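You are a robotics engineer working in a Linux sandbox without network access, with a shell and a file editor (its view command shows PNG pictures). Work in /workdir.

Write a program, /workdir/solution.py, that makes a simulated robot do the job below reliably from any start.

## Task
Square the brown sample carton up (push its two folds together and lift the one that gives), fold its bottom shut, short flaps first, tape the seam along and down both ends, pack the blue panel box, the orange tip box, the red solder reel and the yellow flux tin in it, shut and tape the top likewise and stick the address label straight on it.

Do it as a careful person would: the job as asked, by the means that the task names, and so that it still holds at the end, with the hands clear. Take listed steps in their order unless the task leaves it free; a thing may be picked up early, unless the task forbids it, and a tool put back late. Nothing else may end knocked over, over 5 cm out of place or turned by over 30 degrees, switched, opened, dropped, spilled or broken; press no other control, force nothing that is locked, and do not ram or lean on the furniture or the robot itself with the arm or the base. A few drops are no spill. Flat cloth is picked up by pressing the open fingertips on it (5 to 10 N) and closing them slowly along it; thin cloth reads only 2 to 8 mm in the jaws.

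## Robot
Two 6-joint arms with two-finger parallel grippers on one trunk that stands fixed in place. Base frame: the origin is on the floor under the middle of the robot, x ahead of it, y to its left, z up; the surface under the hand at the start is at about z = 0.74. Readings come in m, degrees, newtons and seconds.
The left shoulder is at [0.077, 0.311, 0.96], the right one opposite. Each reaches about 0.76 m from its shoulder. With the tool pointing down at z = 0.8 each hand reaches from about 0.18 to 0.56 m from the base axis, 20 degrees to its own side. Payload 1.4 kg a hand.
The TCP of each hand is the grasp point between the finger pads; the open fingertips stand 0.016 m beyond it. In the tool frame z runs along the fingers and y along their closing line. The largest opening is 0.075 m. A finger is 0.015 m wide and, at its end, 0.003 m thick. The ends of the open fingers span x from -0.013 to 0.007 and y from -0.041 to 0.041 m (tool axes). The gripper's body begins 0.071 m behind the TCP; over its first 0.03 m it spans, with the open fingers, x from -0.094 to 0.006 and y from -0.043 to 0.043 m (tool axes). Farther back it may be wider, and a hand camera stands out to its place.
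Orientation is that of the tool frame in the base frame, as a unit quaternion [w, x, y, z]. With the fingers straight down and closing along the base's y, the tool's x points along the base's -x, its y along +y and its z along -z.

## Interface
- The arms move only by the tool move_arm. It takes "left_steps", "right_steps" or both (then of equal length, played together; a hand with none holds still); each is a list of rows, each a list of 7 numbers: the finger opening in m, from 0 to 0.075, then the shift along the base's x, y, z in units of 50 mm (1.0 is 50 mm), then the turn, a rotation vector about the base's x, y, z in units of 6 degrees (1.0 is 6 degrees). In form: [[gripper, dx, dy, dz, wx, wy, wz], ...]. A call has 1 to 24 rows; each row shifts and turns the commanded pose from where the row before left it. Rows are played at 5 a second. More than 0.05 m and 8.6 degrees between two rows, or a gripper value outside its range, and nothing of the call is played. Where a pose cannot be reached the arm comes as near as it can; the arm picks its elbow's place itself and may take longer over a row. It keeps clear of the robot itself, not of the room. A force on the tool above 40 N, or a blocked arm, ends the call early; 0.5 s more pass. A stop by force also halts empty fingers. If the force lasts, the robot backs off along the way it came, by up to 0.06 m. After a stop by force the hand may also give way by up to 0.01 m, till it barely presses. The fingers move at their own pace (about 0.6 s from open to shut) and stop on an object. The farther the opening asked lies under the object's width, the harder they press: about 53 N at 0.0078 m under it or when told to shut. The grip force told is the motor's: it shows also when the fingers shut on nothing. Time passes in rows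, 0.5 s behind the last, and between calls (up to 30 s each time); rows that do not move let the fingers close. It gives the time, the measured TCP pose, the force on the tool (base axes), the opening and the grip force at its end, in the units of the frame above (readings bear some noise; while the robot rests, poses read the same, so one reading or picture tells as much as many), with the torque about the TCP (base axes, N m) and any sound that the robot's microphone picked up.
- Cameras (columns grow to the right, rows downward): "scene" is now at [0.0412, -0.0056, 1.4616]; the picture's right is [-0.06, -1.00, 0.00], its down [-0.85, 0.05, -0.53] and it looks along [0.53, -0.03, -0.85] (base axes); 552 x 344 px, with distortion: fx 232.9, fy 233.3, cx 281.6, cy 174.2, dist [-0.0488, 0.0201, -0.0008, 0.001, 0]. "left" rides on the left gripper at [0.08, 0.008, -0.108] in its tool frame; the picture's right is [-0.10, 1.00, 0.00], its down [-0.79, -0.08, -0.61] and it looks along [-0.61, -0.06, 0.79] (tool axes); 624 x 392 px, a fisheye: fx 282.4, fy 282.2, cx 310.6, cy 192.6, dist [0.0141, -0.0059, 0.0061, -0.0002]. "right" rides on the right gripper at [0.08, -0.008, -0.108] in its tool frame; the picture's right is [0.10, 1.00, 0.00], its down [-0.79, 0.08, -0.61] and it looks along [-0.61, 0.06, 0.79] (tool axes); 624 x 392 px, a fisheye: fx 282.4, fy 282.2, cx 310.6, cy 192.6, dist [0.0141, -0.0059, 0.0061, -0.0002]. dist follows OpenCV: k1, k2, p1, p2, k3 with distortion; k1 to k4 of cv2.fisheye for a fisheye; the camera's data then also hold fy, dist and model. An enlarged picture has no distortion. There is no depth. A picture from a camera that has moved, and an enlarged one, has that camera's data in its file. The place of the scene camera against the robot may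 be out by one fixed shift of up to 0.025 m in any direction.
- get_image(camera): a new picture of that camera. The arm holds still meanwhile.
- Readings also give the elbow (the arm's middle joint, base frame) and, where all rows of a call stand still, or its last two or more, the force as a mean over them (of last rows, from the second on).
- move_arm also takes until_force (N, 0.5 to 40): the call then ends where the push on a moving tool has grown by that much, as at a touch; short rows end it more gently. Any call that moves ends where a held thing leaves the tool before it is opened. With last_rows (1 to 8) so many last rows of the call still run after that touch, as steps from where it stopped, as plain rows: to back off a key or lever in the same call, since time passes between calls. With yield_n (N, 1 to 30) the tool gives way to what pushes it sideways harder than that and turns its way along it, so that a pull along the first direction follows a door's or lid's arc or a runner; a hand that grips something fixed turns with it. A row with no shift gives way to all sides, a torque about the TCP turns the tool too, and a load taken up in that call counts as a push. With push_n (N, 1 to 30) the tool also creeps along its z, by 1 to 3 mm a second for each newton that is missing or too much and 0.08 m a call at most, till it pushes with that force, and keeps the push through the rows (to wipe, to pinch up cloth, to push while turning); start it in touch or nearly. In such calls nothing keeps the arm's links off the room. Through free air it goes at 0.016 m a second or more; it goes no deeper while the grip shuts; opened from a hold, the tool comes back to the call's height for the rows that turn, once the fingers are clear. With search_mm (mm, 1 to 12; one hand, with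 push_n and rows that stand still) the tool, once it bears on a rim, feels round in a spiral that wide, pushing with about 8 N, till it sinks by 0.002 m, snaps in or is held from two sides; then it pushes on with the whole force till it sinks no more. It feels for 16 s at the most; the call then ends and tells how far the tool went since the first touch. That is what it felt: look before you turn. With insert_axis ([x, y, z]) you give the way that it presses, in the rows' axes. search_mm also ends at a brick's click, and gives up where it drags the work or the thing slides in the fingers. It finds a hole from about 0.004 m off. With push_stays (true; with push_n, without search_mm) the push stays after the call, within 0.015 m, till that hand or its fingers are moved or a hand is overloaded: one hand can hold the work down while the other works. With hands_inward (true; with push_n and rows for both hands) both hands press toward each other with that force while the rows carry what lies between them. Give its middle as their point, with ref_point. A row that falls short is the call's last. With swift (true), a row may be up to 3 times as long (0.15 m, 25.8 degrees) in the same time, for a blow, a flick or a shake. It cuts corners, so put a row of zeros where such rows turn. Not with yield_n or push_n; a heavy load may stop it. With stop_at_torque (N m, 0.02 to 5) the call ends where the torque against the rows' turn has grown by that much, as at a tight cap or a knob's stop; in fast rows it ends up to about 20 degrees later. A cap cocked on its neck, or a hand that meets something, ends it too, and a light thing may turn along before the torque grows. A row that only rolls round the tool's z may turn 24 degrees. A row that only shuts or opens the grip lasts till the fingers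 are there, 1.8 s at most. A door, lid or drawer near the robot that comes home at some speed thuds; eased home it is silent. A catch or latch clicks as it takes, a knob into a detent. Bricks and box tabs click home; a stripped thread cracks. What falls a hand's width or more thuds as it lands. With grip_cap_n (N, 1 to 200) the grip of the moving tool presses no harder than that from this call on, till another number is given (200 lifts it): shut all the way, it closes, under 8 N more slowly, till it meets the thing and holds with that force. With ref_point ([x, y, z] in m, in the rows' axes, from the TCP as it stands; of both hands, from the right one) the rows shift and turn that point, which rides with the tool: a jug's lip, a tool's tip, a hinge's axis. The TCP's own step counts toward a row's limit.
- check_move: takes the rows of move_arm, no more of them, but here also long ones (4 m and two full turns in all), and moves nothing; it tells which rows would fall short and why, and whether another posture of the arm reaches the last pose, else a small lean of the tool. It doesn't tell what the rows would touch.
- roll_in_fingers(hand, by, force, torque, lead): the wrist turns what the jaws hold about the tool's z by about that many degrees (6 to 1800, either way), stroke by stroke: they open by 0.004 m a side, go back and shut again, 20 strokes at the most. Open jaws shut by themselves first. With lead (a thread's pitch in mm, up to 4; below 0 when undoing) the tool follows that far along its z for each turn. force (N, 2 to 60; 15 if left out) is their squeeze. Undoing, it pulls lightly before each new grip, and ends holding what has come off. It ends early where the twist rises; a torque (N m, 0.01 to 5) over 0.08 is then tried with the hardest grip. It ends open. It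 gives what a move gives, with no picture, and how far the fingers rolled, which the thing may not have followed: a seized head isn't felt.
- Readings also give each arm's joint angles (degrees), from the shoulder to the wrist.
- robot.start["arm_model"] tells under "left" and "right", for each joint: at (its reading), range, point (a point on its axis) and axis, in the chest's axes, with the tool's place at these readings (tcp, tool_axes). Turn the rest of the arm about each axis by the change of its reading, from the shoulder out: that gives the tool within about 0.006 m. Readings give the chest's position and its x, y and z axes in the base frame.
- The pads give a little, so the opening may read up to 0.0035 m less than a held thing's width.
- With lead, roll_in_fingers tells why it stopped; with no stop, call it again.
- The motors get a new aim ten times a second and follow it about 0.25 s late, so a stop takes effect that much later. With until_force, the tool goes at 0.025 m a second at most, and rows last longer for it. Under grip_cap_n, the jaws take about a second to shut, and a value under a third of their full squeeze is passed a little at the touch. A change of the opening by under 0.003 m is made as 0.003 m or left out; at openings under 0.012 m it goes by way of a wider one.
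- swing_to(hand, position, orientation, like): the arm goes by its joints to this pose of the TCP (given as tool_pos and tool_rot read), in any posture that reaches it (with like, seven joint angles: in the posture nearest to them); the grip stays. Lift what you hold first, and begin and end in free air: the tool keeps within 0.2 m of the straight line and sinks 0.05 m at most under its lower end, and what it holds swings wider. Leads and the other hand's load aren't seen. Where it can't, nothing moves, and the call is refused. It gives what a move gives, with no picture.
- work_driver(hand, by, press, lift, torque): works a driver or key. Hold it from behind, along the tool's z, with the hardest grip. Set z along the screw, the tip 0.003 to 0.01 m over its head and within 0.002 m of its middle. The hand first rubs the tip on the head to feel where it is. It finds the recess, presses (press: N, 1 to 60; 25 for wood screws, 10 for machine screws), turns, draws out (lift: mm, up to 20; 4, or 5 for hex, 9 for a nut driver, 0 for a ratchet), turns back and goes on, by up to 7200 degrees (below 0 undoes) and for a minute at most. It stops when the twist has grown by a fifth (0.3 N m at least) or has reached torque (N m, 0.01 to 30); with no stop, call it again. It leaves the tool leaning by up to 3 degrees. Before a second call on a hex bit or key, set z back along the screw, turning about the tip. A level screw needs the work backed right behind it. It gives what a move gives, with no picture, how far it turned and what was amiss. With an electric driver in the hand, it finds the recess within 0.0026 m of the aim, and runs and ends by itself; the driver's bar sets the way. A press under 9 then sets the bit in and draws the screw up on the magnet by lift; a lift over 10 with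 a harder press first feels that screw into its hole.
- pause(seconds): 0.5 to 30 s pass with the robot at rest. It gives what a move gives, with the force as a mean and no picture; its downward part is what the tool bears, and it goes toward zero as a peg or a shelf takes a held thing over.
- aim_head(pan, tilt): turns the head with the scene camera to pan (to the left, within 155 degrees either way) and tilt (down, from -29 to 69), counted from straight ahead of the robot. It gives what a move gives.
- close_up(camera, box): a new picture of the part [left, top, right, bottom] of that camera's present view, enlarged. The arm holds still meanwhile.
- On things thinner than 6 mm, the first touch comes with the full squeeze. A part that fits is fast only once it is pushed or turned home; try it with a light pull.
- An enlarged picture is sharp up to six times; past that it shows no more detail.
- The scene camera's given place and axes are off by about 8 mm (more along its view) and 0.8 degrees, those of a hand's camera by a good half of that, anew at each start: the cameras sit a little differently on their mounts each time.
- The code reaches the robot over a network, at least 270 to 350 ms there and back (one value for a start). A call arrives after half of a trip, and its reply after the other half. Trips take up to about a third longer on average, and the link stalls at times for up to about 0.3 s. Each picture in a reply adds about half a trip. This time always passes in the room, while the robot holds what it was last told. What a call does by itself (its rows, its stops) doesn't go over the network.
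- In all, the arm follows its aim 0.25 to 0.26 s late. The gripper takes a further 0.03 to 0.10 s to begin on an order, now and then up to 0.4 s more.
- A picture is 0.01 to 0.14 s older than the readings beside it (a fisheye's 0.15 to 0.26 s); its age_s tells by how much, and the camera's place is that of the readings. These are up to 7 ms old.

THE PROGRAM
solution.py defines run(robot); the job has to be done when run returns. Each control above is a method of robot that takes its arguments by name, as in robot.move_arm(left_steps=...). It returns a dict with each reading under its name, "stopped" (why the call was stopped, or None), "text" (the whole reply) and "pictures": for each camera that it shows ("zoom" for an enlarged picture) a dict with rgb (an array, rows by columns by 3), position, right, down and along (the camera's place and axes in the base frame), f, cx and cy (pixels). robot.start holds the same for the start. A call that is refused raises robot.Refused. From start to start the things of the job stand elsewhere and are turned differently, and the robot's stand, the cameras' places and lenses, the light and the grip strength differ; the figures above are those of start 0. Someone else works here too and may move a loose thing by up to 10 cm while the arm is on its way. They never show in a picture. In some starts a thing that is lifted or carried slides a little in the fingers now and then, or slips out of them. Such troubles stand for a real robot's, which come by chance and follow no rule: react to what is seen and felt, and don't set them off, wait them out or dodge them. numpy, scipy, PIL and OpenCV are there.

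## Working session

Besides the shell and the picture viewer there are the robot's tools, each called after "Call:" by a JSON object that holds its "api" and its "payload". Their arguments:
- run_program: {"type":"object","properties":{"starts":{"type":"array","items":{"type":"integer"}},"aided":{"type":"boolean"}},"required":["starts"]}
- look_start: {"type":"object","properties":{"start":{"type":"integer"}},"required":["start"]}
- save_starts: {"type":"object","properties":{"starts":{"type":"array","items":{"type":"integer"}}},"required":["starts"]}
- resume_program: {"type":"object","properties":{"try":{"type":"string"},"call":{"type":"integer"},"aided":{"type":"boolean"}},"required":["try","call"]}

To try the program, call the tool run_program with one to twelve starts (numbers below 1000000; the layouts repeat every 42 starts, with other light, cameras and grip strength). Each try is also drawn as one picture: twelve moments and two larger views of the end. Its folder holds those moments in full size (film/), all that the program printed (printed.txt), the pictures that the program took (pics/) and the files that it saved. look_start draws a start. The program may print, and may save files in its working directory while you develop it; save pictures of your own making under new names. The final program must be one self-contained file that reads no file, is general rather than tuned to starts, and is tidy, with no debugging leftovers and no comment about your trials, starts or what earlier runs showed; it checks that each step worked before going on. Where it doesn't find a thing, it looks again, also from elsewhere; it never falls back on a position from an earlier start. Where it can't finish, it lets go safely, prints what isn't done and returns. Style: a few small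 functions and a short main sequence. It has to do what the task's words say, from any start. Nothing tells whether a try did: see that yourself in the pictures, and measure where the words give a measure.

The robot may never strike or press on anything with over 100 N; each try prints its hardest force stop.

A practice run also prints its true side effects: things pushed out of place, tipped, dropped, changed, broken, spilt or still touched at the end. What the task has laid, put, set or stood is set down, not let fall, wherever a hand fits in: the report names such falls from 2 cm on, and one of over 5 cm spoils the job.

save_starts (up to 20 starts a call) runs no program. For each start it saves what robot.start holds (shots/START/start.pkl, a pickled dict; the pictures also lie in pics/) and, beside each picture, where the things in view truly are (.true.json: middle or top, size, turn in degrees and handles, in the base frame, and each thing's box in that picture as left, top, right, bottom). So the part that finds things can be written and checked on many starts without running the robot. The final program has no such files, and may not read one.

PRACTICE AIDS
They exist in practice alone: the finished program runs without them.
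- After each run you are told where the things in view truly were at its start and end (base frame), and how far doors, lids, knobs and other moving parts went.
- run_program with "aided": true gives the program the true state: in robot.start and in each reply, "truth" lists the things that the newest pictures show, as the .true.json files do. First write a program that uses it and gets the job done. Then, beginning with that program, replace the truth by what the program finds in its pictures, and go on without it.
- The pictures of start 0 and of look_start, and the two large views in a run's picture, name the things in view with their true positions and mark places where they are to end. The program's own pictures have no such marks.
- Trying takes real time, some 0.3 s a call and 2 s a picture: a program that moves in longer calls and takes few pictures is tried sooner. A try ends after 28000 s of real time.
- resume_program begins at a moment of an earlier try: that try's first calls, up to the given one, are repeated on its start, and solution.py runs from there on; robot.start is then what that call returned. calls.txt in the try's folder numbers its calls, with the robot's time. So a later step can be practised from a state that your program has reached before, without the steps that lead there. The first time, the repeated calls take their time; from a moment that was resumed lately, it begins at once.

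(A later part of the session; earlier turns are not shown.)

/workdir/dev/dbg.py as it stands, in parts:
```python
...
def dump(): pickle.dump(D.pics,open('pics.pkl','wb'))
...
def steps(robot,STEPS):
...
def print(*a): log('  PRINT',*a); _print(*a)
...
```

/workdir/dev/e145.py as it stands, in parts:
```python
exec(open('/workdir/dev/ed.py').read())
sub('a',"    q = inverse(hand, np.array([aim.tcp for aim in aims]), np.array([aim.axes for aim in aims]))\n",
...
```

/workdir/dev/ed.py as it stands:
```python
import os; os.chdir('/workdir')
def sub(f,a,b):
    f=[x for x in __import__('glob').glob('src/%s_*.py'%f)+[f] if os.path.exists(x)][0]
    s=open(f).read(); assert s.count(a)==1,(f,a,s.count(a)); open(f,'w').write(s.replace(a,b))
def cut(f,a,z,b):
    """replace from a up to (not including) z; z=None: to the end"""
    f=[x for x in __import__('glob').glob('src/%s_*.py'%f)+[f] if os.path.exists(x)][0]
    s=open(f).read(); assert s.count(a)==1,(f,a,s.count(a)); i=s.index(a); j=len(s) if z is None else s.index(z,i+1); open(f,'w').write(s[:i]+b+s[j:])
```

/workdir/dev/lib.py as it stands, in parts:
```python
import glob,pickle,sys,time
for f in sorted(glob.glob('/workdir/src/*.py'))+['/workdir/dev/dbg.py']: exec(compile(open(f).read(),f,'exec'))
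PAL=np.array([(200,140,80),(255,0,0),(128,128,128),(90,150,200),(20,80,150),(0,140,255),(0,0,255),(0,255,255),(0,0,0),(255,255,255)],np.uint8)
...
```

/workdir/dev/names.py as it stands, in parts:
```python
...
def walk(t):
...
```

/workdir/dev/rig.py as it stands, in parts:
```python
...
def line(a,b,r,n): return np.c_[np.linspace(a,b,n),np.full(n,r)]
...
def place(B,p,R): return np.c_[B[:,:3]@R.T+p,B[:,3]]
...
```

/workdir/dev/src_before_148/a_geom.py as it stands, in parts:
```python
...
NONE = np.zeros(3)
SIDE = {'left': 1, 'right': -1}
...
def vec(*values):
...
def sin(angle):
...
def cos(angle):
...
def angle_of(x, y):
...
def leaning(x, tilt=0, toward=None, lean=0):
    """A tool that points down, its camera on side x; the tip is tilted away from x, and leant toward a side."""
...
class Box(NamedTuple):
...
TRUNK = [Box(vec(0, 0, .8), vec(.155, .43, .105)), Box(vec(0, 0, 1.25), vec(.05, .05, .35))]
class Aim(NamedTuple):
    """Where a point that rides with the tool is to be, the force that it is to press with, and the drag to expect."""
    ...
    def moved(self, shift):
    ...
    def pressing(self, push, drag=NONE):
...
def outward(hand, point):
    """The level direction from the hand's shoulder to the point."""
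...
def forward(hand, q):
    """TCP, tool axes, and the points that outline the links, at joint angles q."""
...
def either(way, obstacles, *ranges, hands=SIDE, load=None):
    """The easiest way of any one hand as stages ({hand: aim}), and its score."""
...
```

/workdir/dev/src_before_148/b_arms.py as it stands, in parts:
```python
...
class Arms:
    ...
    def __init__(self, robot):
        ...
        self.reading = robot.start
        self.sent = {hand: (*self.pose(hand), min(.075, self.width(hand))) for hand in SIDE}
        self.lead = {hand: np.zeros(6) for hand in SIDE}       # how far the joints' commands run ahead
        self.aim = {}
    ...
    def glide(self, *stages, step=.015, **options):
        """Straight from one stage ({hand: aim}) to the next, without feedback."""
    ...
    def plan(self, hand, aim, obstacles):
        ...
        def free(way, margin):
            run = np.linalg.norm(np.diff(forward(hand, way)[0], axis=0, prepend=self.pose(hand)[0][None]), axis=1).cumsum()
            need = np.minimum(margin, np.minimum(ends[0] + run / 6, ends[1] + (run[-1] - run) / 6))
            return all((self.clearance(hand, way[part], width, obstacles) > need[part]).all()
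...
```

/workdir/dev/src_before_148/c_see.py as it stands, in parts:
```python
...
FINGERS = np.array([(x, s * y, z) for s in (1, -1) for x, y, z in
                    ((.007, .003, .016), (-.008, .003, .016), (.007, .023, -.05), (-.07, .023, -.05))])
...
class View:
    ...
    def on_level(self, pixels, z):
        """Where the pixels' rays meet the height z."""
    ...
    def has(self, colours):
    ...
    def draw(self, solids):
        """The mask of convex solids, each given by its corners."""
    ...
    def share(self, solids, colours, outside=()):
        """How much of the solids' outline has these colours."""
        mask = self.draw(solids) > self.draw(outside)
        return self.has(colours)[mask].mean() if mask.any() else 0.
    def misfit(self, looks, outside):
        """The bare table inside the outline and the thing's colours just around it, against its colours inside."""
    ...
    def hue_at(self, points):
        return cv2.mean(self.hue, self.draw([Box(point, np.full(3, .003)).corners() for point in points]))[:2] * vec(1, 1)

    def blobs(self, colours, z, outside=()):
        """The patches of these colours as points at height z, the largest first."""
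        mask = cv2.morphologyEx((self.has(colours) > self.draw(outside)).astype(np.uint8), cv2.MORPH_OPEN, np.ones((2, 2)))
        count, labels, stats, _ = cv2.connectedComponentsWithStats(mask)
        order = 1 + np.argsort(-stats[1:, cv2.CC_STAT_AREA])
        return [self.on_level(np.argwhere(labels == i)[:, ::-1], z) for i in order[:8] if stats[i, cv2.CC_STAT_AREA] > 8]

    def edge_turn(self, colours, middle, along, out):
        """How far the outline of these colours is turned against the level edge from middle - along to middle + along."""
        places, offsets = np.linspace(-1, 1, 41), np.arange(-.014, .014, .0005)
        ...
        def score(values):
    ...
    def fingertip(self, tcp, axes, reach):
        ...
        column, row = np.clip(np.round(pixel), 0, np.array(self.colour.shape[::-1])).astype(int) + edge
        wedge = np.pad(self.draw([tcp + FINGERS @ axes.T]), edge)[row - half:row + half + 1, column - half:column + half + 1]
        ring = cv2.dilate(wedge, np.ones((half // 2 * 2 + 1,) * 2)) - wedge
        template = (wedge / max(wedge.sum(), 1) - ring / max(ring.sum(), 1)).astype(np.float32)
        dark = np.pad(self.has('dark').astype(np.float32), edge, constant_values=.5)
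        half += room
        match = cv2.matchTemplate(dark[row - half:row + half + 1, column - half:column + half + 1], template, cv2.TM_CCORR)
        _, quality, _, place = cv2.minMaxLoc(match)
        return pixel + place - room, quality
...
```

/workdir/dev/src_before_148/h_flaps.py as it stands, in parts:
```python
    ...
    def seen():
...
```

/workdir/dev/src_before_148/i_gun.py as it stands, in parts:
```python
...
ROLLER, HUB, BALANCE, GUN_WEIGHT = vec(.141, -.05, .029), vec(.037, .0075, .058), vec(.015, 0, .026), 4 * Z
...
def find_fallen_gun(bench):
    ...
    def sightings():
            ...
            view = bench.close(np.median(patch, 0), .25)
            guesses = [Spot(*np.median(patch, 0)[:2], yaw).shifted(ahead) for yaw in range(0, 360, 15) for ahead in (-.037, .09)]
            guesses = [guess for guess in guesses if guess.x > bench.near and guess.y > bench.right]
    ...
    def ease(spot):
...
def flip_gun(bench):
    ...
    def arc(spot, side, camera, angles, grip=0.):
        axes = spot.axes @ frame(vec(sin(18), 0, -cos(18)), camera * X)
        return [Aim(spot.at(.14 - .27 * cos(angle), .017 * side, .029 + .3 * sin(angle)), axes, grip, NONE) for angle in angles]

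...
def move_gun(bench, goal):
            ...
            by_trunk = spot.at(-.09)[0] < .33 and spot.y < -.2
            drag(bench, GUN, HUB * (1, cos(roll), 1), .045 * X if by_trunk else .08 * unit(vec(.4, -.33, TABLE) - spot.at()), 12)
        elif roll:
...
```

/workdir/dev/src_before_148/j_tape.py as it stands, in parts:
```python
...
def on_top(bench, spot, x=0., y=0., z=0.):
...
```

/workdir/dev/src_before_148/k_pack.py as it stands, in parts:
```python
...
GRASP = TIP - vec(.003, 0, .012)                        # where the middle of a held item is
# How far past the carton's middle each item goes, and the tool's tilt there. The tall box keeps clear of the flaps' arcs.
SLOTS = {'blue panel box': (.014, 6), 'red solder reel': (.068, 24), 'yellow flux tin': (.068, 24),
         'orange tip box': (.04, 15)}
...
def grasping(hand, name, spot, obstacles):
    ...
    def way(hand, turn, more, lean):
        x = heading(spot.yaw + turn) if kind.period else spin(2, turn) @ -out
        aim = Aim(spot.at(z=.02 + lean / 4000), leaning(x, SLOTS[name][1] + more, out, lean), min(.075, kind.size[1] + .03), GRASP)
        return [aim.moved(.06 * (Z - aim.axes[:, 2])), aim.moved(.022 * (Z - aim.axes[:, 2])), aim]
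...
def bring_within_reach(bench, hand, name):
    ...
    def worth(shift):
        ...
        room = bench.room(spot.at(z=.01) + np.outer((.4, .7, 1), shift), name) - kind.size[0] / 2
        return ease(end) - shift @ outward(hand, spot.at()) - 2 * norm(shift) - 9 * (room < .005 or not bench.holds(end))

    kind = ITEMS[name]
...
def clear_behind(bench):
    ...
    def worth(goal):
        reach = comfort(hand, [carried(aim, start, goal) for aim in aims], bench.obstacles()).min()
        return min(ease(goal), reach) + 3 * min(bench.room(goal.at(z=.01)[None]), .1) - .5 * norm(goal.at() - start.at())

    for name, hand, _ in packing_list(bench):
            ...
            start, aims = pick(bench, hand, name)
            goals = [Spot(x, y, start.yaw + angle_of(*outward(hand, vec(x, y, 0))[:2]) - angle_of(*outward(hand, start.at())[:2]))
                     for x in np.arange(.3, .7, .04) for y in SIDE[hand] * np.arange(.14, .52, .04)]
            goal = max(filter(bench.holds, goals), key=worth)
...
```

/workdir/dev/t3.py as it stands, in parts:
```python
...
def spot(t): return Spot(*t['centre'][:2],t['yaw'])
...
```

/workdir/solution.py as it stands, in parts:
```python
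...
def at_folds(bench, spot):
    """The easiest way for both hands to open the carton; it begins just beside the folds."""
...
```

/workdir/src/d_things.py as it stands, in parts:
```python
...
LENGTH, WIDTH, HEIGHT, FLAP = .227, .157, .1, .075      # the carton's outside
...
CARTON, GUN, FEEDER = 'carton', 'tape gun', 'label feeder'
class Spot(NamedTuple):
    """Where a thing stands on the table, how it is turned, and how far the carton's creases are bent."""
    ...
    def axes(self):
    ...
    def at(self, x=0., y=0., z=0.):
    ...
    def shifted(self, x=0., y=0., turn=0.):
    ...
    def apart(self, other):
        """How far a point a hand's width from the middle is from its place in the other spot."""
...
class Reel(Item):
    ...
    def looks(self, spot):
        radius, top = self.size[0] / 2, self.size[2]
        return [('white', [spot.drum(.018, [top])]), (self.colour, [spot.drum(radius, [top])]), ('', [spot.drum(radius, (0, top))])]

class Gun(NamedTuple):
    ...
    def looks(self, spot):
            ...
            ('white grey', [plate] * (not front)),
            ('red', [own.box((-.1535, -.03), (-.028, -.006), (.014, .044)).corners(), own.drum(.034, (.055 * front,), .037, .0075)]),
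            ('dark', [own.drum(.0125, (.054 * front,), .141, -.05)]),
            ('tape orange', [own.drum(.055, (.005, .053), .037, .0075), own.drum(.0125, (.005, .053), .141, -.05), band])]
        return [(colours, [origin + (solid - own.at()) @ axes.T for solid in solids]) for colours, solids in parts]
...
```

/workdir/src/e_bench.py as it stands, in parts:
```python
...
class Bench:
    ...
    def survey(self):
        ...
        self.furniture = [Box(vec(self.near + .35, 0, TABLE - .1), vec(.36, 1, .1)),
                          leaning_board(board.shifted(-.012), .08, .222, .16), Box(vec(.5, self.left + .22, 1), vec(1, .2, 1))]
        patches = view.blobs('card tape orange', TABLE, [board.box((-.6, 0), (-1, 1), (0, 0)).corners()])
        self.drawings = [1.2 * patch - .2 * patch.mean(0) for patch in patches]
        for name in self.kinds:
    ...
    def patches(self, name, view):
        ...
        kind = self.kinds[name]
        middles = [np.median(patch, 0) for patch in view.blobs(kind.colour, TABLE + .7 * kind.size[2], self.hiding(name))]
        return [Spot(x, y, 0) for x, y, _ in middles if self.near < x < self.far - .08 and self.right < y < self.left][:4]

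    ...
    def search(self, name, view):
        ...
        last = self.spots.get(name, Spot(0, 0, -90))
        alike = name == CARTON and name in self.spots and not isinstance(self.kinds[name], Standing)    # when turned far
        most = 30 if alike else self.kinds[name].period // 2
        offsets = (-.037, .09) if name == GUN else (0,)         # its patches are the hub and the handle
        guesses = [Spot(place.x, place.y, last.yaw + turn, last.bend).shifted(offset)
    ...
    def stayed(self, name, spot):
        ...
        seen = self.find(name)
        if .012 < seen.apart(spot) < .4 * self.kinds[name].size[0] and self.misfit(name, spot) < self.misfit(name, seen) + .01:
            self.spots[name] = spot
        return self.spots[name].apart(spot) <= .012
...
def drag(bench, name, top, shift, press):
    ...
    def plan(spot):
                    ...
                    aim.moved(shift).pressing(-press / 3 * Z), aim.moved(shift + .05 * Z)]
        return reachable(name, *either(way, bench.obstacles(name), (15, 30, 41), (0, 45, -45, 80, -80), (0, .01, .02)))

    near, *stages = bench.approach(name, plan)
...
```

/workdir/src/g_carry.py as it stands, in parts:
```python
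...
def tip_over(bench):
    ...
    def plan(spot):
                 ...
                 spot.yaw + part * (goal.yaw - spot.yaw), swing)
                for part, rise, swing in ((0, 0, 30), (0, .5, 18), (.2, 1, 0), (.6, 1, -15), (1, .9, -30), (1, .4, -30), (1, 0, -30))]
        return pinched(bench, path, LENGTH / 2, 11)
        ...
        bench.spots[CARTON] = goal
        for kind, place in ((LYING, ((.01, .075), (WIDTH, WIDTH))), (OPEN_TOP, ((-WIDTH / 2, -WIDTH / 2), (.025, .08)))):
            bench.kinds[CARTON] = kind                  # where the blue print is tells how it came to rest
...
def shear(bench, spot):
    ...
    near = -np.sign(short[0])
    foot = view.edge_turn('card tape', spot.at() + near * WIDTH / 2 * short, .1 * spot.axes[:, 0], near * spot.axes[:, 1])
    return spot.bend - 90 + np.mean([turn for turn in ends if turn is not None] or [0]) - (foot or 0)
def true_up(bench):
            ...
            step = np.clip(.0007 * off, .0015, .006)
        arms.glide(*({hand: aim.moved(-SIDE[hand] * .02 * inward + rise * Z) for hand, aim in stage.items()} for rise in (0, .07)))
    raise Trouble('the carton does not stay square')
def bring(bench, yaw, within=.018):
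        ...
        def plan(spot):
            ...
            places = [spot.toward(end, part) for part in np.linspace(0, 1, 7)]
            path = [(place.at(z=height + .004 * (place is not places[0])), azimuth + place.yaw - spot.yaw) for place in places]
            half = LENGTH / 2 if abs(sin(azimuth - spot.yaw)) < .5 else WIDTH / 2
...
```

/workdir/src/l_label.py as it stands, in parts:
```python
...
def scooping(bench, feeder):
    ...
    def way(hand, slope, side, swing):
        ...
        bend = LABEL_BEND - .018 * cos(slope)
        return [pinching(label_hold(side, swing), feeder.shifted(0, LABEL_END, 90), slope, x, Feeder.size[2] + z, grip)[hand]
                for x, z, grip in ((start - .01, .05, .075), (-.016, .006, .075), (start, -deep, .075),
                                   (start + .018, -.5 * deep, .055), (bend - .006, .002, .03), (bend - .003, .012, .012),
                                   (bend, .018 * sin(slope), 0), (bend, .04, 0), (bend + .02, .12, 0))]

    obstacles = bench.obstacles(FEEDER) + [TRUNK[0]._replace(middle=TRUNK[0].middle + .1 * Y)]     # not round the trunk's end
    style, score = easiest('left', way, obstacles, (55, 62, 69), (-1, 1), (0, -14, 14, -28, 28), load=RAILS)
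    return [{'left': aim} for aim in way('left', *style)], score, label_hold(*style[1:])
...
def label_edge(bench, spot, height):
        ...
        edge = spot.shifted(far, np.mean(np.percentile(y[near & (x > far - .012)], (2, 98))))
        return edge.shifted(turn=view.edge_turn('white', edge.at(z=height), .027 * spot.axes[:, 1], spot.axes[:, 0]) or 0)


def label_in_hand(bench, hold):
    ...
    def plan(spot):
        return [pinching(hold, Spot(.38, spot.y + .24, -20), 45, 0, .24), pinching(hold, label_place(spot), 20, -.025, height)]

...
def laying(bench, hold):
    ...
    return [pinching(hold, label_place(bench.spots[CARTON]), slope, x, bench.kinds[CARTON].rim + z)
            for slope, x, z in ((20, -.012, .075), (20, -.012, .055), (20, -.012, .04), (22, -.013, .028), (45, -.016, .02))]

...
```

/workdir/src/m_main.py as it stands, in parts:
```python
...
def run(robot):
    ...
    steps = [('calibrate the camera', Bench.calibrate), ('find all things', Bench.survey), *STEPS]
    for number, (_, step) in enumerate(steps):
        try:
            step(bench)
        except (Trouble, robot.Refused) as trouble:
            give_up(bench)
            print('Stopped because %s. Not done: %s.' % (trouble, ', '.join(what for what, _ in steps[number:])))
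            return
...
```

```bash
cd /workdir && cat src/f_square.py src/h_flaps.py src/j_tape.py
```

```text
# ---------------------------------------------------------------- squaring the carton up

SLIDE = (37, 100), (0, .1)


def flat_room(bench, spot):
    """How far the flat carton would lie from the nearest thing."""
    grid = np.array(list(product(np.linspace(-.186, .186, 13), np.linspace(-.123, .123, 9), [.01])))
    return bench.room(spot.at() + grid @ spot.axes.T, CARTON)


def at_fold(hand, spot, angle, lean, tilt):
    """The left fingertips at the foot of the opening carton, or the right ones astride its upper right edge.

    The carton slides to the right as it opens, to leave room for its walls to lean over.
    """
    spot = spot.shifted(np.interp(angle, *SLIDE) - np.interp(spot.bend, *SLIDE))
    inward, away = SIDE[hand] * spot.axes[:, 0], spot.axes[:, 1]
    camera = unit(inward * np.sign(tilt) * np.interp(angle, (16, 50), (.14, 0)) - away)     # the lowest corner leads
    if hand == 'left':
        axes = leaning(camera, tilt, inward, np.interp(angle, (16, 50, 75, 112), (max(lean, 23), 23, 27, 52)))
        return touching(spot.at(-.111, -.01, np.interp(angle, (16, 37, 75, 100), (0, .005, .009, .014))), axes, -Z)
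    axes = leaning(camera, tilt, inward, np.interp(angle, (9, 37), (lean, 14)))
    width = np.interp(angle, (37, 87), (.06, .028))
    return Aim(spot.at(.112 + .153 * cos(angle), -.01, .002 + .153 * sin(angle)), axes, width,
               TIP + vec(.007 * np.sign(tilt), -width / 2, 0))


def at_folds(bench, spot):
    """The easiest way for both hands to open the carton; it begins just beside the folds."""
    def way(hand, *style):
        beside = at_fold(hand, spot, spot.bend, *style).moved(-SIDE[hand] * .013 * spot.axes[:, 0])
        angles = (75, 100, 112) if hand == 'left' else (75, 110, 135)
        return [aim.moved(.004 * Z) for aim in (beside, *(at_fold(hand, spot, angle, *style) for angle in angles))]
    return together(way, bench.obstacles(CARTON), (34, 24, 14), (12, -12, 24, 36))


def place_to_open(bench):
    """The spot near the flat carton's own that leaves most room for it and the hands."""
    spot = bench.spots[CARTON]
    spots = [Spot(x, y, yaw) for x in np.arange(max(.3, bench.near + .1), .53, .02)
             for y in np.arange(-.12, .13, .015) for yaw in range(-115, -59, 10)]

    def score(goal):
        halfway = flat_room(bench, spot.toward(goal, .5))
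        on_table = min(goal.at(.2)[0], goal.at(-.2)[0]) - bench.near - .06
        return min(flat_room(bench, goal) / .02, 1) + min(halfway / .04, 0) + min(on_table / .02, 0) - (
            goal.apart(spot) + 1.5 * abs(goal.x - .41) + ((goal.yaw + 83) / 45) ** 2)

    spots = sorted([spot] * int(abs(spot.yaw + 85) < 30) + spots, key=score)[-120:]
    return max(spots, key=lambda goal: score(goal) + 2 * min(at_folds(bench, goal.shifted(-.075))[1], .6) + .1 * (goal is spot))


def drag_flat(bench, goal):
    """Two fingertips press on the flat carton and slide it toward the goal."""
    def plan(spot):
        end = spot.toward(goal, min(1, 60 / (abs(goal.yaw - spot.yaw) + 1)))
        across = heading(-90 - (end.yaw - spot.yaw) / 2 - spot.yaw)[:2] * vec(.11, .08)
        ahead = heading(-spot.yaw)[:2] * np.clip(.36 - spot.x, 0, .09)

        def way(hand, tilt, turn):
            axes = leaning(heading(180 - SIDE[hand] * turn), tilt)
            place = np.clip(ahead - SIDE[hand] * across, (-.16, -.1), (.16, .1))
            aims = [touching(spot.toward(end, part).at(*place, .008), axes, -Z) for part in (0, .33, .67, 1)]
            pull = unit(aims[-1].point - aims[0].point + 1e-6)
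            return [aims[0].moved(.05 * Z), aims[0].pressing(-5 * Z), *(aim.pressing(2 * pull - 5 * Z) for aim in aims[1:]),
                    aims[-1].moved(.05 * Z)]
        return together(way, bench.obstacles(CARTON), (10, 25), (20, 50, 80))[0]

    spot = bench.spots[CARTON]
    bench.arms.stroke(*bench.approach(CARTON, plan))
    bench.spots[CARTON] = spot.toward(goal, min(1, 60 / (abs(goal.yaw - spot.yaw) + 1)))
    bench.find(CARTON)


def lay_out(bench):
    """Brings the flat carton, its print to the right, to where it can be opened."""
    if isinstance(bench.kinds[CARTON], Tube):
        bench.kinds[CARTON], bench.spots[CARTON] = Flat(), bench.spots[CARTON].shifted(.075)._replace(bend=0)
    spot = bench.find(CARTON)
    plain = [bench.detail.share([spot.shifted(turn=turn).box((.04, .17), (-.025, .025), (.007, .008)).corners()], 'card')
             for turn in (0, 180)]
    if plain[0] > plain[1]:
        bench.spots[CARTON] = spot._replace(yaw=wrap(spot.yaw + 270) - 90)
    for _ in range(6):
        goal = place_to_open(bench)
        if goal.apart(bench.spots[CARTON]) < .012:
            break
        drag_flat(bench, goal)
    bench.kinds[CARTON], bench.spots[CARTON] = Tube(), bench.spots[CARTON].shifted(-.075)


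def feel_folds(bench, higher):
    """Puts the fingertips on the folds, and returns a function that gives their aims as the carton opens.

    A flat carton gives only if it is pushed right at its creases, so their height is taken from the table by touch.
    """
    def plan(spot):
        stages, _, chosen = at_folds(bench, spot._replace(bend=spot.bend * (spot.bend > 18)))
        styles.update(chosen)
        return [{hand: aim.moved(height * Z) for hand, aim in stages[0].items()} for height in (.06, .01, -.013)]

    def stage(angle, part=1.):
        """The right hand presses along the wall that it lifts, and the left one bears that."""
        press = part * np.interp(angle, (10, 25, 50, 75, 100), (18, 13, 9, 5.5, 4))
        lift = part * np.interp(angle, (0, 55), (0, 4.5))
        push, drag = spot.axes @ vec(cos(angle), 0, sin(angle)) * -press, spot.axes @ vec(-sin(angle), 0, cos(angle)) * lift
        left, right = (at_fold(hand, spot, angle, *styles[hand]).moved(rises[hand] * Z) for hand in SIDE)
        return {'left': left.pressing(NONE, -push - drag),
                'right': right.pressing(push, drag)}

    arms, styles = bench.arms, {}
    near, down = bench.approach(CARTON, plan)
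    arms.follow(near, within=.003)
    arms.glide(down, step=.004)
    spot = bench.spots[CARTON]
    spot = bench.spots[CARTON] = spot.shifted(-.013)._replace(bend=spot.bend if spot.bend > 18 else 2)
    along = spot.axes[:, 0]
    rises = {hand: arms.point(hand, down[hand].at)[2] - TABLE + rise for hand, rise in zip(SIDE, higher)}
    if spot.bend > 2:                                   # set higher, the left finger would ride up the wall
        rises = {'left': rises['left'] - higher[0], 'right': -.006}
    tips = stage(spot.bend, 0)
    arms.follow({'left': tips['left']}, within=.0015, tries=1 + 3 * (higher[0] > 0))
    arms.follow({'right': tips['right'].moved(.026 * along)}, within=.0015, tries=4)
    arms.glide({'right': tips['right'].moved(-.008 * along)}, step=.004)
    return stage


def open_out(bench, higher):
    """Pushes the folds together, lifts the right one, and holds it past square till the creases have set."""
    def slack(angle, part=1.):
        """Goes on to this angle, and tells how much farther apart the fingertips are than they should be."""
        tips = stage(angle, part)
        if angle < 40:
            arms.glide(tips, step=.005)
        else:
            arms.follow(tips, within=.008, tries=2, step=.006)
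        read = [arms.point(hand, aim.at) for hand, aim in tips.items()]
        return norm(read[0] - read[1]) - norm(tips['left'].point - tips['right'].point)

    def gives():
        if slack(spot.bend, .35) < -.032 or (held := slack(spot.bend, .65)) < -.04:
            return False
        return all(-.03 < slack(angle) - held < .011 + .025 * (angle > 40) for angle in
                   (5, 9, 16, 25, 37, 50, 63, 75, 87, 100, 112) if angle > spot.bend)

    arms, stage = bench.arms, feel_folds(bench, higher)
    spot = bench.spots[CARTON]
    if gives():
        spot = bench.spots[CARTON] = spot.shifted(SLIDE[1][1] - np.interp(spot.bend, *SLIDE))._replace(bend=112)
        arms.glide({'left': arms.aim['left'].pressing(NONE).moved(spot.axes @ vec(-.06, 0, .045))})
        bench.park('left')
        for angle in (120, 127, 131):
            arms.follow({'right': stage(angle)['right']}, within=.008, limit=5, tries=2, step=.008)
        arms.wait(30)
        for angle in (124, 112, 100, 90, 84):
            arms.follow({'right': stage(angle, 0)['right']}, tries=1, step=.008)
    arms.glide({hand: arms.aim[hand].pressing(NONE) for hand in SIDE}, step=.008)
    for hand in 'right', 'left':
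        arms.glide({hand: arms.aim[hand].moved(spot.axes @ vec(-SIDE[hand] * .015, 0, .05))})
    bench.find(CARTON)


def square_up(bench):
    for higher in 2 * [(0, 0), (0, .002), (.0045, -.0015), (0, -.002), (.0025, 0), (.0065, -.003), (0, .0035)]:
        if bench.spots[CARTON].bend < 18:
            lay_out(bench)
        open_out(bench, higher)
        if bench.spots[CARTON].bend > 72:
            return
    raise Trouble('the carton does not open')


# ---------------------------------------------------------------- folding the flaps

def facing(spot, hand):
    """The spot, turned by right angles till its x points to this hand's side."""
    return spot._replace(yaw=90 * SIDE[hand] + wrap(spot.yaw, 90))


def balanced(bench, stages):
    """The empty sleeve slides toward the flap that gives more easily, so the finger there goes lower, and the other higher.

    As the flaps come down, both fingers follow the slide, so as not to slip over a flap's edge.
    """
    def seen():
        view = bench.close_on(CARTON, spot)
        return view.fit(lambda shift: [(Sleeve.colour, [near_wall + shift * Y])], [[0]], np.array([[.002]]))[0]

    spot = bench.spots[CARTON]
    near_wall = spot.box((-LENGTH / 2, LENGTH / 2), (-WIDTH / 2, -WIDTH / 2), (0, .2)).corners()
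    yield from stages[:3]
    centred, slide = seen(), 0
    for stage in stages[3:]:
        lever = np.clip((stage['left'].point[2] - TABLE - Sleeve.rim) / .05, 0, 1)
        slide = seen() - centred if lever > 0 else slide
        low = np.clip(slide, -.01, .01) * lever
        yield {hand: aim.moved((1 - lever) * slide * Y - (1.5 * SIDE[hand] * low + .5 * abs(low)) * Z)
               for hand, aim in stage.items()}


def fold(bench, yaw, plan):
    """Folds two opposite flaps at once, so that the carton stays put, and holds them till their creases have set."""
    arms, empty = bench.arms, isinstance(bench.kinds[CARTON], Sleeve)
    for _ in range(3):
        if empty:                                       # pushed at its ends, it folds flat unless it is square
            bring(bench, yaw, .05)
            true_up(bench)
        else:
            bring(bench, yaw, .018 if bench.spots[CARTON].bend > -15 else .08)
        stages = bench.approach(CARTON, plan)
        done = all(arms.follow(stage, within=.006, tries=4, limit=16, most=.03)
                   for stage in (balanced(bench, stages) if empty else stages))
        done = done and arms.follow(dict(arms.aim), limit=11, most=.022)
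        arms.wait(20 if done else .5)
        arms.withdraw(*SIDE, back=.14)
        if done:
            return
        bench.find(CARTON)
    raise Trouble('the flaps do not fold')


def splay(bench):
    """Bends the short flaps outward, to make room for the grippers."""
    def plan(spot):
        def way(hand, turn, tilt):
            def aim(angle, off=0.):
                flap = side.axes @ spin(1, angle)
                point = side.at(.112, 0, UPRIGHT) + flap @ vec(-.002 - off, 0, .055)
                return touching(point, leaning(heading(side.yaw + SIDE[hand] * turn), tilt), flap[:, 0])
            side = facing(spot, hand)
            return [aim(0, .025).moved(.05 * Z), aim(0, .025), *map(aim, range(0, 81, 10))]
        return together(way, bench.obstacles(CARTON), (0, 12, 24), (20, 28))[0]

    fold(bench, -90, plan)
    bench.spots[CARTON] = bench.spots[CARTON]._replace(bend=-45)
    bench.find(CARTON)


def fold_short(bench):
    """Folds the short flaps far in, so that they spring back to about level."""
    def plan(spot):
        def way(hand, turn):
            def aim(angle, off=0.):
                flap, radius = side.axes @ spin(1, -angle), np.interp(angle, (15, 75, 110), (.054, .05, .058))
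                point = flap @ vec(.002 + off, 0, radius) if angle > 0 else FLAP * flap[:, 2] + side.axes @ vec(.002 + off, 0, -.021)
                axes = leaning(heading(side.yaw + SIDE[hand] * turn), min(42, 168 - angle))
                return touching(side.at(.112, 0, unfolded.rim) + point, axes, -flap[:, 0])
            side = facing(spot, hand)
            angles = [0, *range(10, 40, 5), *range(40, 151, 10)] if empty else range(-60 * (spot.bend < -15), 141, 10)
            return [aim(angles[0], .025).moved(.05 * Z), aim(angles[0], .025), *map(aim, angles)]
        return together(way, bench.obstacles(CARTON) + unfolded.boxes(spot)[-2:], (0, 12, 24))[0]

    unfolded = bench.kinds[CARTON]
    empty = isinstance(unfolded, Sleeve)
    for _ in range(3):
        fold(bench, -90, plan)
        spot = bench.spots[CARTON]
        bench.kinds[CARTON], bench.spots[CARTON] = Standing(unfolded.rim, 'long'), spot._replace(bend=0)
        with suppress(Trouble):
            seen = bench.find(CARTON)
            if bench.misfit(CARTON, seen) < .1 and abs(seen.y - spot.y) < .05:      # one finger alone pushes it aside
                return
        bench.kinds[CARTON], bench.spots[CARTON] = unfolded, bench.spots[CARTON]._replace(bend=90 * empty)
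        bench.find(CARTON)
    raise Trouble('the short flaps do not stay folded')


def fold_long(bench):
    """Each hand's upper finger folds a long flap; the lower one meets the wall, so that neither flap gets far ahead."""
    def plan(spot):
        def way(hand, tilt):
            def aim(gap, up, lean=54):
                axes = rot(out, -SIDE[hand] * tilt) @ leaning(SIDE[hand] * side.axes[:, 1], 0, -out, lean)
                return Aim(side.at(WIDTH / 2 + gap - .066 * cos(lean), 0, bench.kinds[CARTON].rim + up), axes, .066,
                           TIP + vec(-.003, .033 * np.sign(axes[2, 1]), 0))
            side = facing(spot, hand)
            out = side.axes[:, 0]
            return [aim(.07, .1), aim(.064, .053), *(aim(*place) for place in np.linspace((.039, .055), (.011, .049), 5)),
                    *(aim(.004, *place) for place in np.linspace((.044, 54), (.003, 42), 6)), aim(.004, .003, 42).pressing(-5 * Z)]
        return together(way, bench.obstacles(CARTON), (0, 15, -15, 30))[0]

    fold(bench, 0, plan)
    bench.spots[CARTON] = bench.spots[CARTON]._replace(bend=52)
    bench.find(CARTON)


# ---------------------------------------------------------------- taping

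def on_top(bench, spot, x=0., y=0., z=0.):
    return spot.at(x, y, bench.kinds[CARTON].rim + .0035 + z)


def holding_shut(bench, spot):
    """The left fingers, astride the seam toward its left end, close both long flaps and hold them down."""
    def way(hand, tilt):
        def aim(angle):
            width = np.clip(2 * (.0765 - .056 * sin(angle) + .003 * cos(angle)), .058, .075)    # well clear of the seam
            return Aim(on_top(bench, spot, -.078, 0, .056 * cos(angle)), leaning(-spot.axes[:, 0], tilt), width, TIP + .006 * X)
        return [aim(45).moved(.06 * Z), aim(45).moved(.01 * Z),
                *(aim(angle).pressing(NONE, -5 * Z) for angle in (55, 65, 75, 85)), aim(90).pressing(-12 * Z)]
    return either(way, bench.obstacles(CARTON), (42, 34, 26), hands=['left'])[0]


def rolling(bench, spot, x, z, push=NONE):
    """The gun upright, its roller at this place over the seam."""
    axes = spot.axes @ np.column_stack([-Z, X, -Y])
    return TO_TAPE.aim(on_top(bench, spot, x, 0, z), axes, ROLLER).pressing(spot.axes @ push, GUN_WEIGHT)


def roller_error(bench):
    """The level shift from where the scene camera sees the held gun's roller to where the arm reads it."""
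    arms = bench.arms
    roller, axes = arms.point('right', arms.aim['right'].at), arms.pose('right')[1] @ TO_TAPE.axes.T
    view, parts = bench.close(roller + .04 * Z, .12), Gun().looks(Spot(0, 0, 0))

    def looks(values):
        turned = rot(roller - view.origin, values[2]) @ axes
        return [(colours, [roller - vec(*values[:2], 0) + (solid - TABLE * Z - ROLLER) @ turned.T for solid in solids])
                for colours, solids in parts]

    guesses = list(product(np.linspace(-.045, .045, 7), np.linspace(-.045, .045, 7), [0]))
    values = view.fit(looks, guesses, np.array([(.002, 0, 0), (0, .002, 0), (0, 0, 1), (0, .002, 1), (0, .002, -1)]))
    if norm(values[:2]) > .07:
        raise Trouble('the tape gun has shifted in the hand')
    return vec(*values[:2], 0)


def roll_tape(bench, spot):
    """Rolls tape up the right end wall, over its edge, and along the seam to past its middle."""
    arms, error = bench.arms, np.zeros(3)

    def roll(x, z, push=NONE):
        if not holds_gun(bench):
            raise Trouble('the tape gun slipped out')
        aim = rolling(bench, spot, x, z, push).moved(error)
        if push.any():
            felt = arms.feel('right', aim, .012)
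            error[:] += felt
            if felt[2] < -.014:
                raise Trouble('the roller slid off the carton')
        elif not arms.follow({'right': aim}, within=.003, limit=9, tries=4):
            raise Trouble('the tape gun was stopped')

    def climb():
        """Goes on up with a light push till the wall ends. Returns how far in the roller has got by then."""
        for z in np.arange(-.018, .04, .007):
            aim = rolling(bench, spot, .126, z, -4 * X).moved(error)
            if (past := -arms.feel('right', aim, .012) @ spot.axes[:, 0]) > .007:
                error[2] = arms.point('right', aim.at)[2] - on_top(bench, spot, z=.0125)[2]
                return .126 - past
        raise Trouble('the edge of the carton is not felt')

    roll(.19, .01)
    error += roller_error(bench)
    roll(.16, -.02)
    roll(.15, -.055)
    arms.sounds = ''
    for press in (2, 3.5):
        roll(.126, -.055, -press * X)
    for z in (-.055, -.055, -.045, -.035, -.025):
        roll(.126, z, -6 * X)
    start = min(climb(), .1)
    if 'rip' not in arms.sounds:
        raise Trouble('the tape does not stick')
    roll(start, .018)
    for press in (2, 4):
        roll(start, .0125, -press * Z)
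    with suppress(Trouble):                             # the left hand may be in the way toward the end
        for x in np.linspace(start, -.022, 8):
            roll(x, .0125, -6 * Z)


def lay_strip(bench):
    """One strip of tape while the left hand holds the flaps shut; whether the gun rolled all the way."""
    arms, rolled = bench.arms, False
    bring(bench, -40)
    bench.park('left')
    take_gun(bench, TO_TAPE)
    try:
        bench.approach(CARTON, lambda spot: [{'right': rolling(bench, spot, .195, .04)}])
        if not holds_gun(bench):
            raise Trouble('the tape gun slipped out')
        arms.follow(*bench.approach(CARTON, lambda spot: holding_shut(bench, spot)), limit=12, tries=2)
        bench.spots[CARTON] = bench.spots[CARTON]._replace(bend=90)
        roll_tape(bench, bench.find(CARTON))
        rolled = True
    except Trouble as trouble:
        print('Taping once more, as %s.' % trouble)
    here = arms.aim['right']._replace(point=arms.point('right', arms.aim['right'].at), push=NONE)
    arms.lead['right'] = np.zeros(6)
    arms.glide(*({'right': here.moved(up * Z + .007 * bench.spots[CARTON].axes[:, 0])} for up in (.04, .135)))   # parts the tape
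    arms.withdraw('left')
    put_gun(bench, TO_TAPE, bench.gun_rest)
    move_gun(bench, bench.gun_rest)
    bench.park()
    bench.find(CARTON)
    return rolled


def taped(bench):
    """Whether the seam differs in hue from the card beside it, all along its +x half."""
    spot = bench.spots[CARTON]
    view = bench.close_on(CARTON, spot)
    for x in np.linspace(0, .1, 6):
        card, *tape = (view.hue_at([on_top(bench, spot, x, y) for y in places]) for places in ((-.05, .05), [-.011], [.011]))
        if min(norm(hue - card) for hue in tape) < .1:
            return False
    return True


def tape_seam(bench):
    """Two strips, each from an end wall to past the middle."""
    for turn in (0, -180):
        bench.spots[CARTON] = bench.spots[CARTON].shifted(turn=turn)
        for _ in range(4):
            if lay_strip(bench) and taped(bench):
                break
            if bench.spots[CARTON].bend < 45:
                fold_long(bench)
        else:
            raise Trouble('the seam is not taped')
```

```bash
cd /workdir && cat src/*.py > /tmp/before.py && python3 - <<'EOF'
import glob,re,ast
def indent_at(line,pos):
    st=[]; q=None
    for i,c in enumerate(line[:pos]):
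        if q:
            if c==q: q=None
        elif c in '\'"': q=c
        elif c in '([{': st.append(i+1)
        elif c in ')]}': st and st.pop()
    return st[-1] if st else len(line)-len(line.lstrip())
def brk(letter,start,at,ind=None):
    f=glob.glob('src/%s_*.py'%letter)[0]; L=open(f).read().split('\n')
    idx=[i for i,l in enumerate(L) if start in l]; assert len(idx)==1,(start,idx)
    l=L[idx[0]]; p=l.index(at); n=indent_at(l,p) if ind is None else ind
    L[idx[0]:idx[0]+1]=[l[:p].rstrip(),' '*n+l[p:]]
    open(f,'w').write('\n'.join(L))
brk('c','return cv2.mean(self.hue, self.draw','self.draw')
brk('c','mask = cv2.morphologyEx((self.has(colours) > self.draw(outside))','cv2.MORPH_OPEN')
brk('c','return [self.on_level(np.argwhere','for i in')
brk('d',"return [('white', [spot.drum(.018","('', [spot")
brk('d',"('red', [own.box((-.1535","own.drum(.034")
brk('d',"('tape orange', [own.drum(.055","own.drum(.0125")
brk('e',"leaning_board(board.shifted(-.012)","Box(vec(.5, self.left")
brk('e',"middles = [np.median(patch, 0) for","for patch")
brk('e',"return [Spot(x, y, 0) for x, y, _ in middles","if self.near")
brk('f',"return max(spots, key=lambda goal: score(goal) + 2","key=")
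brk('f',"return [aims[0].moved(.05 * Z), aims[0].pressing(-5 * Z)","*(aim.pressing")
brk('f',"plain = [bench.detail.share([spot.shifted(turn=turn)","'card')")
brk('g',"for part, rise, swing in ((0, 0, 30)","(1, .9, -30)")
brk('g',"for kind, place in ((LYING","(OPEN_TOP")
brk('g',"foot = view.edge_turn(",".1 * spot.axes[:, 0]")
brk('g',"arms.glide(*({hand: aim.moved(-SIDE[hand] * .02 * inward + rise","for rise")
brk('g',"path = [(place.at(z=height + .004","for place in places")
brk('h',"return [aim(.07, .1), aim(.064","*(aim(*place)")
brk('h',"*(aim(.004, *place) for place","aim(.004, .003, 42)")
brk('i',"guesses = [Spot(*np.median(patch, 0)[:2], yaw)","for yaw")
brk('i',"return [Aim(spot.at(.14 - .27","for angle in angles")
brk('i',"drag(bench, GUN, HUB * (1, cos(roll), 1)",".045 * X")
brk('j',"return Aim(on_top(bench, spot, -.078","leaning(")
brk('j',"card, *tape = (view.hue_at","for places in")
brk('k',"aim = Aim(spot.at(z=.02 + lean / 4000)","min(.075")
brk('l',"return [pinching(label_hold(side, swing)","slope, x, Feeder")
brk('l',"return [pinching(hold, Spot(.38","pinching(hold, label_place")
brk('l',"for slope, x, z in ((20, -.012, .075)","(22, -.013")
exec(open('/workdir/dev/ed.py').read())
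sub('e','    # when turned far\n','\n')
sub('e','        most = 30 if alike else self.kinds[name].period // 2\n','        most = 30 if alike else self.kinds[name].period // 2    # opened, it looks alike when turned far\n')
sub('c','''"""How far the outline of these colours is turned against the level edge from middle - along to middle + along."""''','''"""How far the outline of these colours is turned against the level edge that spans middle +- along."""''')
sub('h','''"""The empty sleeve slides toward the flap that gives more easily, so the finger there goes lower, and the other higher.

    As the flaps come down, both fingers follow the slide, so as not to slip over a flap's edge.''','''"""The stages, adapted to the empty sleeve's sliding toward the flap that gives more easily.

    The finger there goes lower, and the other one higher. As the flaps come down, both fingers follow the slide,
    so as not to slip over a flap's edge.''')
sub('k',"""# How far past the carton's middle each item goes, and the tool's tilt there. The tall box keeps clear of the flaps' arcs.
""","""# How far past the carton's middle each item goes, and the tool's tilt there. The tall box keeps clear of the flaps.
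""")
open('/tmp/after.py','w').write(''.join(open(f).read() for f in sorted(glob.glob('src/*.py'))))
def norm(p):
    t=ast.parse(open(p).read())
    for n in ast.walk(t):
        if isinstance(n,(ast.FunctionDef,ast.ClassDef)) and ast.get_docstring(n): n.body=n.body[1:]
    return ast.dump(t)
print('same AST',norm('/tmp/before.py')==norm('/tmp/after.py'))
# small rewrites
sub('b',"""            run = np.linalg.norm(np.diff(forward(hand, way)[0], axis=0, prepend=self.pose(hand)[0][None]), axis=1).cumsum()
""","""            hops = np.diff(forward(hand, way)[0], axis=0, prepend=self.pose(hand)[0][None])
            run = np.linalg.norm(hops, axis=1).cumsum()
""")
sub('c',"""        wedge = np.pad(self.draw([tcp + FINGERS @ axes.T]), edge)[row - half:row + half + 1, column - half:column + half + 1]
""","""        wedge = np.pad(self.draw([tcp + FINGERS @ axes.T]), edge)
        wedge = wedge[row - half:row + half + 1, column - half:column + half + 1]
""")
sub('c',"""        match = cv2.matchTemplate(dark[row - half:row + half + 1, column - half:column + half + 1], template, cv2.TM_CCORR)
""","""        dark = dark[row - half:row + half + 1, column - half:column + half + 1]
        match = cv2.matchTemplate(dark, template, cv2.TM_CCORR)
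""")
sub('e',"""        if .012 < seen.apart(spot) < .4 * self.kinds[name].size[0] and self.misfit(name, spot) < self.misfit(name, seen) + .01:
""","""        slightly_off = .012 < seen.apart(spot) < .4 * self.kinds[name].size[0]
        if slightly_off and self.misfit(name, spot) < self.misfit(name, seen) + .01:
""")
sub('e',"""        return reachable(name, *either(way, bench.obstacles(name), (15, 30, 41), (0, 45, -45, 80, -80), (0, .01, .02)))
""","""        styles = (15, 30, 41), (0, 45, -45, 80, -80), (0, .01, .02)
        return reachable(name, *either(way, bench.obstacles(name), *styles))
""")
sub('f',"""        push, drag = spot.axes @ vec(cos(angle), 0, sin(angle)) * -press, spot.axes @ vec(-sin(angle), 0, cos(angle)) * lift
""","""        push = spot.axes @ vec(cos(angle), 0, sin(angle)) * -press
        pull = spot.axes @ vec(-sin(angle), 0, cos(angle)) * lift
""")
sub('f',"""        return {'left': left.pressing(NONE, -push - drag),
                'right': right.pressing(push, drag)}
""","""        return {'left': left.pressing(NONE, -push - pull), 'right': right.pressing(push, pull)}
""")
sub('h',"""                point = flap @ vec(.002 + off, 0, radius) if angle > 0 else FLAP * flap[:, 2] + side.axes @ vec(.002 + off, 0, -.021)
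""","""                below_edge = FLAP * flap[:, 2] + side.axes @ vec(.002 + off, 0, -.021)
                point = flap @ vec(.002 + off, 0, radius) if angle > 0 else below_edge
""")
sub('j',"""    arms.glide(*({'right': here.moved(up * Z + .007 * bench.spots[CARTON].axes[:, 0])} for up in (.04, .135)))   # parts the tape
""","""    back = .007 * bench.spots[CARTON].axes[:, 0]
    arms.glide(*({'right': here.moved(up * Z + back)} for up in (.04, .135)))       # this parts the tape
""")
sub('k',"""        return ease(end) - shift @ outward(hand, spot.at()) - 2 * norm(shift) - 9 * (room < .005 or not bench.holds(end))
""","""        barred = room < .005 or not bench.holds(end)
        return ease(end) - shift @ outward(hand, spot.at()) - 2 * norm(shift) - 9 * barred
""")
sub('k',"""        return min(ease(goal), reach) + 3 * min(bench.room(goal.at(z=.01)[None]), .1) - .5 * norm(goal.at() - start.at())
""","""        room = min(bench.room(goal.at(z=.01)[None]), .1)
        return min(ease(goal), reach) + 3 * room - .5 * norm(goal.at() - start.at())

    def bearing(x, y):
        return angle_of(*outward(hand, vec(x, y, 0))[:2])
""")
sub('k',"""            goals = [Spot(x, y, start.yaw + angle_of(*outward(hand, vec(x, y, 0))[:2]) - angle_of(*outward(hand, start.at())[:2]))
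""","""            goals = [Spot(x, y, start.yaw + bearing(x, y) - bearing(start.x, start.y))
""")
sub('l',"""                                   (start + .018, -.5 * deep, .055), (bend - .006, .002, .03), (bend - .003, .012, .012),
                                   (bend, .018 * sin(slope), 0), (bend, .04, 0), (bend + .02, .12, 0))]
""","""                                   (start + .018, -.5 * deep, .055), (bend - .006, .002, .03),
                                   (bend - .003, .012, .012), (bend, .018 * sin(slope), 0), (bend, .04, 0),
                                   (bend + .02, .12, 0))]
""")
sub('l',"""    obstacles = bench.obstacles(FEEDER) + [TRUNK[0]._replace(middle=TRUNK[0].middle + .1 * Y)]     # not round the trunk's end
""","""    longer_trunk = TRUNK[0]._replace(middle=TRUNK[0].middle + .1 * Y)       # the hand is not to go round its end
    obstacles = bench.obstacles(FEEDER) + [longer_trunk]
""")
sub('l',"""        return edge.shifted(turn=view.edge_turn('white', edge.at(z=height), .027 * spot.axes[:, 1], spot.axes[:, 0]) or 0)
""","""        turn = view.edge_turn('white', edge.at(z=height), .027 * spot.axes[:, 1], spot.axes[:, 0])
        return edge.shifted(turn=turn or 0)
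""")
sub('m',"""    for number, (_, step) in enumerate(steps):
        try:
            step(bench)
""","""    for number, (what, step) in enumerate(steps):
        try:
            step(bench)
            print('Done: %s.' % what)
""")
sub('m',"""', '.join(what for what, _ in steps[number:])""","""', '.join(left for left, _ in steps[number:])""")
EOF
awk 'length>120 {print FILENAME":"FNR":"$0}' src/*.py; dev/mk; cat dev/x3.py | head -40; sed -n 1,85p src/c_see.py; sed -n 158,190p src/c_see.py
```

```text
same AST True
src/f_square.py:54:               key=lambda goal: score(goal) + 2 * min(at_folds(bench, goal.shifted(-.075))[1], .6) + .1 * (goal is spot))
05:53:18
def run(robot):
    steps(robot,[(n,shots(f)) for n,(_,f) in zip(NAMES,STEPS)])
D.rollv=1


# ---------------------------------------------------------------- seeing

# log(red / green) and log(blue / green), counted from the table's
HUES = {'table': (0, 0), 'blue': (-.12, .25), 'sheen': (.14, .1), 'grey': (.23, -.25), 'card': (.45, -.59),
        'tape': (.62, -.83), 'orange': (.78, -.96), 'red': (1.1, -.36), 'pink': (.6, -.22), 'yellow': (.36, -1.3)}
COLOURS = [*HUES, 'dark', 'white']
FINGERS = np.array([(x, s * y, z) for s in (1, -1) for x, y, z in
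                    ((.007, .003, .016), (-.008, .003, .016), (.007, .023, -.05), (-.07, .023, -.05))])


def logs(picture):
    return np.log(cv2.GaussianBlur(picture['rgb'].astype(np.float32), (0, 0), .8) + 8)


def table_colour(picture):
    """The commonest bluish colour."""
    light = logs(picture)
    blueness = light[..., 2] - light[..., 0]
    return np.median(light[blueness > .75 * np.percentile(blueness, 93)], 0)


class View:
    """A picture sorted into colours, with its camera corrected by `fix` (a shift and a turn)."""

    def __init__(self, picture, table, fix=np.zeros(6)):
        self.picture = picture
        self.correct(fix)
        self.matrix = np.array([[picture['f'], 0, picture['cx']], [0, picture.get('fy', picture['f']), picture['cy']],
                                [0, 0, 1]])
        self.dist = vec(*picture.get('dist', np.zeros(5)))
        self.fisheye = picture.get('model') == 'fisheye'
        self.cover = 0.                                 # how many pixels speak for the last fit
        light = logs(picture) - table
        self.hue = light[..., (0, 2)] - light[..., 1:2]
        self.colour = np.argmin([((self.hue - centre) ** 2).sum(-1) for centre in HUES.values()], 0)
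        grey = self.colour == COLOURS.index('grey')
        self.colour[grey & (light[..., 1] < -.05)] = COLOURS.index('dark')
        self.colour[grey & (light[..., 1] > .3)] = COLOURS.index('white')

    def correct(self, fix):
        self.origin = self.picture['position'] + fix[:3]
        self.axes = cv2.Rodrigues(fix[3:])[0] @ np.column_stack([self.picture[k] for k in ('right', 'down', 'along')])

    def project(self, points):
        local = (points - self.origin) @ self.axes
        flat = local[..., :2] / np.maximum(local[..., 2:], .01)
        radius, k = np.linalg.norm(flat, axis=-1, keepdims=True) + 1e-9, self.dist
        if self.fisheye:
            flat = flat / radius * np.arctan(radius) * np.polyval([*k[::-1], 1], np.arctan(radius) ** 2)
        else:
            flat = flat * (1 + k[0] * radius ** 2 + k[1] * radius ** 4)
        return flat * np.diag(self.matrix)[:2] + self.matrix[:2, 2]

    def on_level(self, pixels, z):
        """Where the pixels' rays meet the height z."""
        undistort = cv2.fisheye.undistortPoints if self.fisheye else cv2.undistortPoints
        flat = undistort(np.reshape(pixels, (-1, 1, 2)).astype(float), self.matrix, self.dist)[:, 0]
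        rays = np.c_[flat, np.ones(len(flat))] @ self.axes.T
        return self.origin + rays * (z - self.origin[2]) / rays[:, 2:]

    def shows(self, point):
        return ((0 < self.project(point)) & (self.project(point) < self.colour.shape[::-1])).all()

    def has(self, colours):
        return np.isin(self.colour, [COLOURS.index(name) for name in colours.split()])

    def draw(self, solids):
        """The mask of convex solids, each given by its corners."""
        mask = np.zeros(self.colour.shape, np.uint8)
        for corners in solids:
            pixels = np.clip(self.project(corners) * 16, -1e6, 1e6).astype(np.int32)
            cv2.fillConvexPoly(mask, cv2.convexHull(pixels), 1, shift=4)
        return mask

    def share(self, solids, colours, outside=()):
        """How much of the solids' outline has these colours."""
        mask = self.draw(solids) > self.draw(outside)
        return self.has(colours)[mask].mean() if mask.any() else 0.

    def misfit(self, looks, outside):
        """The bare table inside the outline and the thing's colours just around it, against its colours inside."""
        inside = self.draw([solid for _, solids in looks for solid in solids])
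        matt = self.draw([solid for colours, solids in looks if colours for solid in solids])
        dark = dark[row - half:row + half + 1, column - half:column + half + 1]
        match = cv2.matchTemplate(dark, template, cv2.TM_CCORR)
        _, quality, _, place = cv2.minMaxLoc(match)
        return pixel + place - room, quality


def camera_fix(sightings):
    """The scene camera's shift and turn that put the fingertips, each a (view, tcp, axes), where they are seen."""
    fix = np.zeros(6)
    for reach in (.055, .015):
        found = [(view, tcp + axes @ TIP, *view.fingertip(tcp, axes, reach)) for view, tcp, axes in sightings]
        found = [entry for entry in found if entry[3] > .6]

        def misses(fix):
            for view, *_ in sightings:
                view.correct(fix)
            return np.array([(view.project(tip) - pixel) / view.matrix[0, 0] * norm(tip - view.origin)
                             for view, tip, pixel, _ in found]).ravel()

        prior = vec(.02, .02, .02, .012, .012, .012)
        fix = least_squares(lambda fix: np.r_[misses(fix) / .003, fix / prior], fix, loss='soft_l1', x_scale=prior).x
        agreeing = (np.linalg.norm(misses(fix).reshape(-1, 2), axis=1) < .01).sum()
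    return fix, agreeing
```

```bash
cd /workdir && python3 - <<'EOF'
exec(open('/workdir/dev/ed.py').read())
sub('f',"""    return max(spots,
               key=lambda goal: score(goal) + 2 * min(at_folds(bench, goal.shifted(-.075))[1], .6) + .1 * (goal is spot))
""","""    ease = [min(at_folds(bench, goal.shifted(-.075))[1], .6) for goal in spots]
    return spots[np.argmax([score(goal) + 2 * easy + .1 * (goal is spot) for goal, easy in zip(spots, ease)])]
""")
EOF
awk 'length>120 {print FILENAME":"FNR":"$0}' src/*.py; dev/mk; python3 -m pyflakes solution.py 2>&1 | head; grep -n "open(\|truth\|pickle\|start [0-9]" solution.py; wc solution.py; cp solution.py dev/final_148.py; nproc
```

```text
05:53:29
python3.13: No module named pyflakes
1149:def place_to_open(bench):
1200:        goal = place_to_open(bench)
  2337  13546 110712 solution.py
2
```

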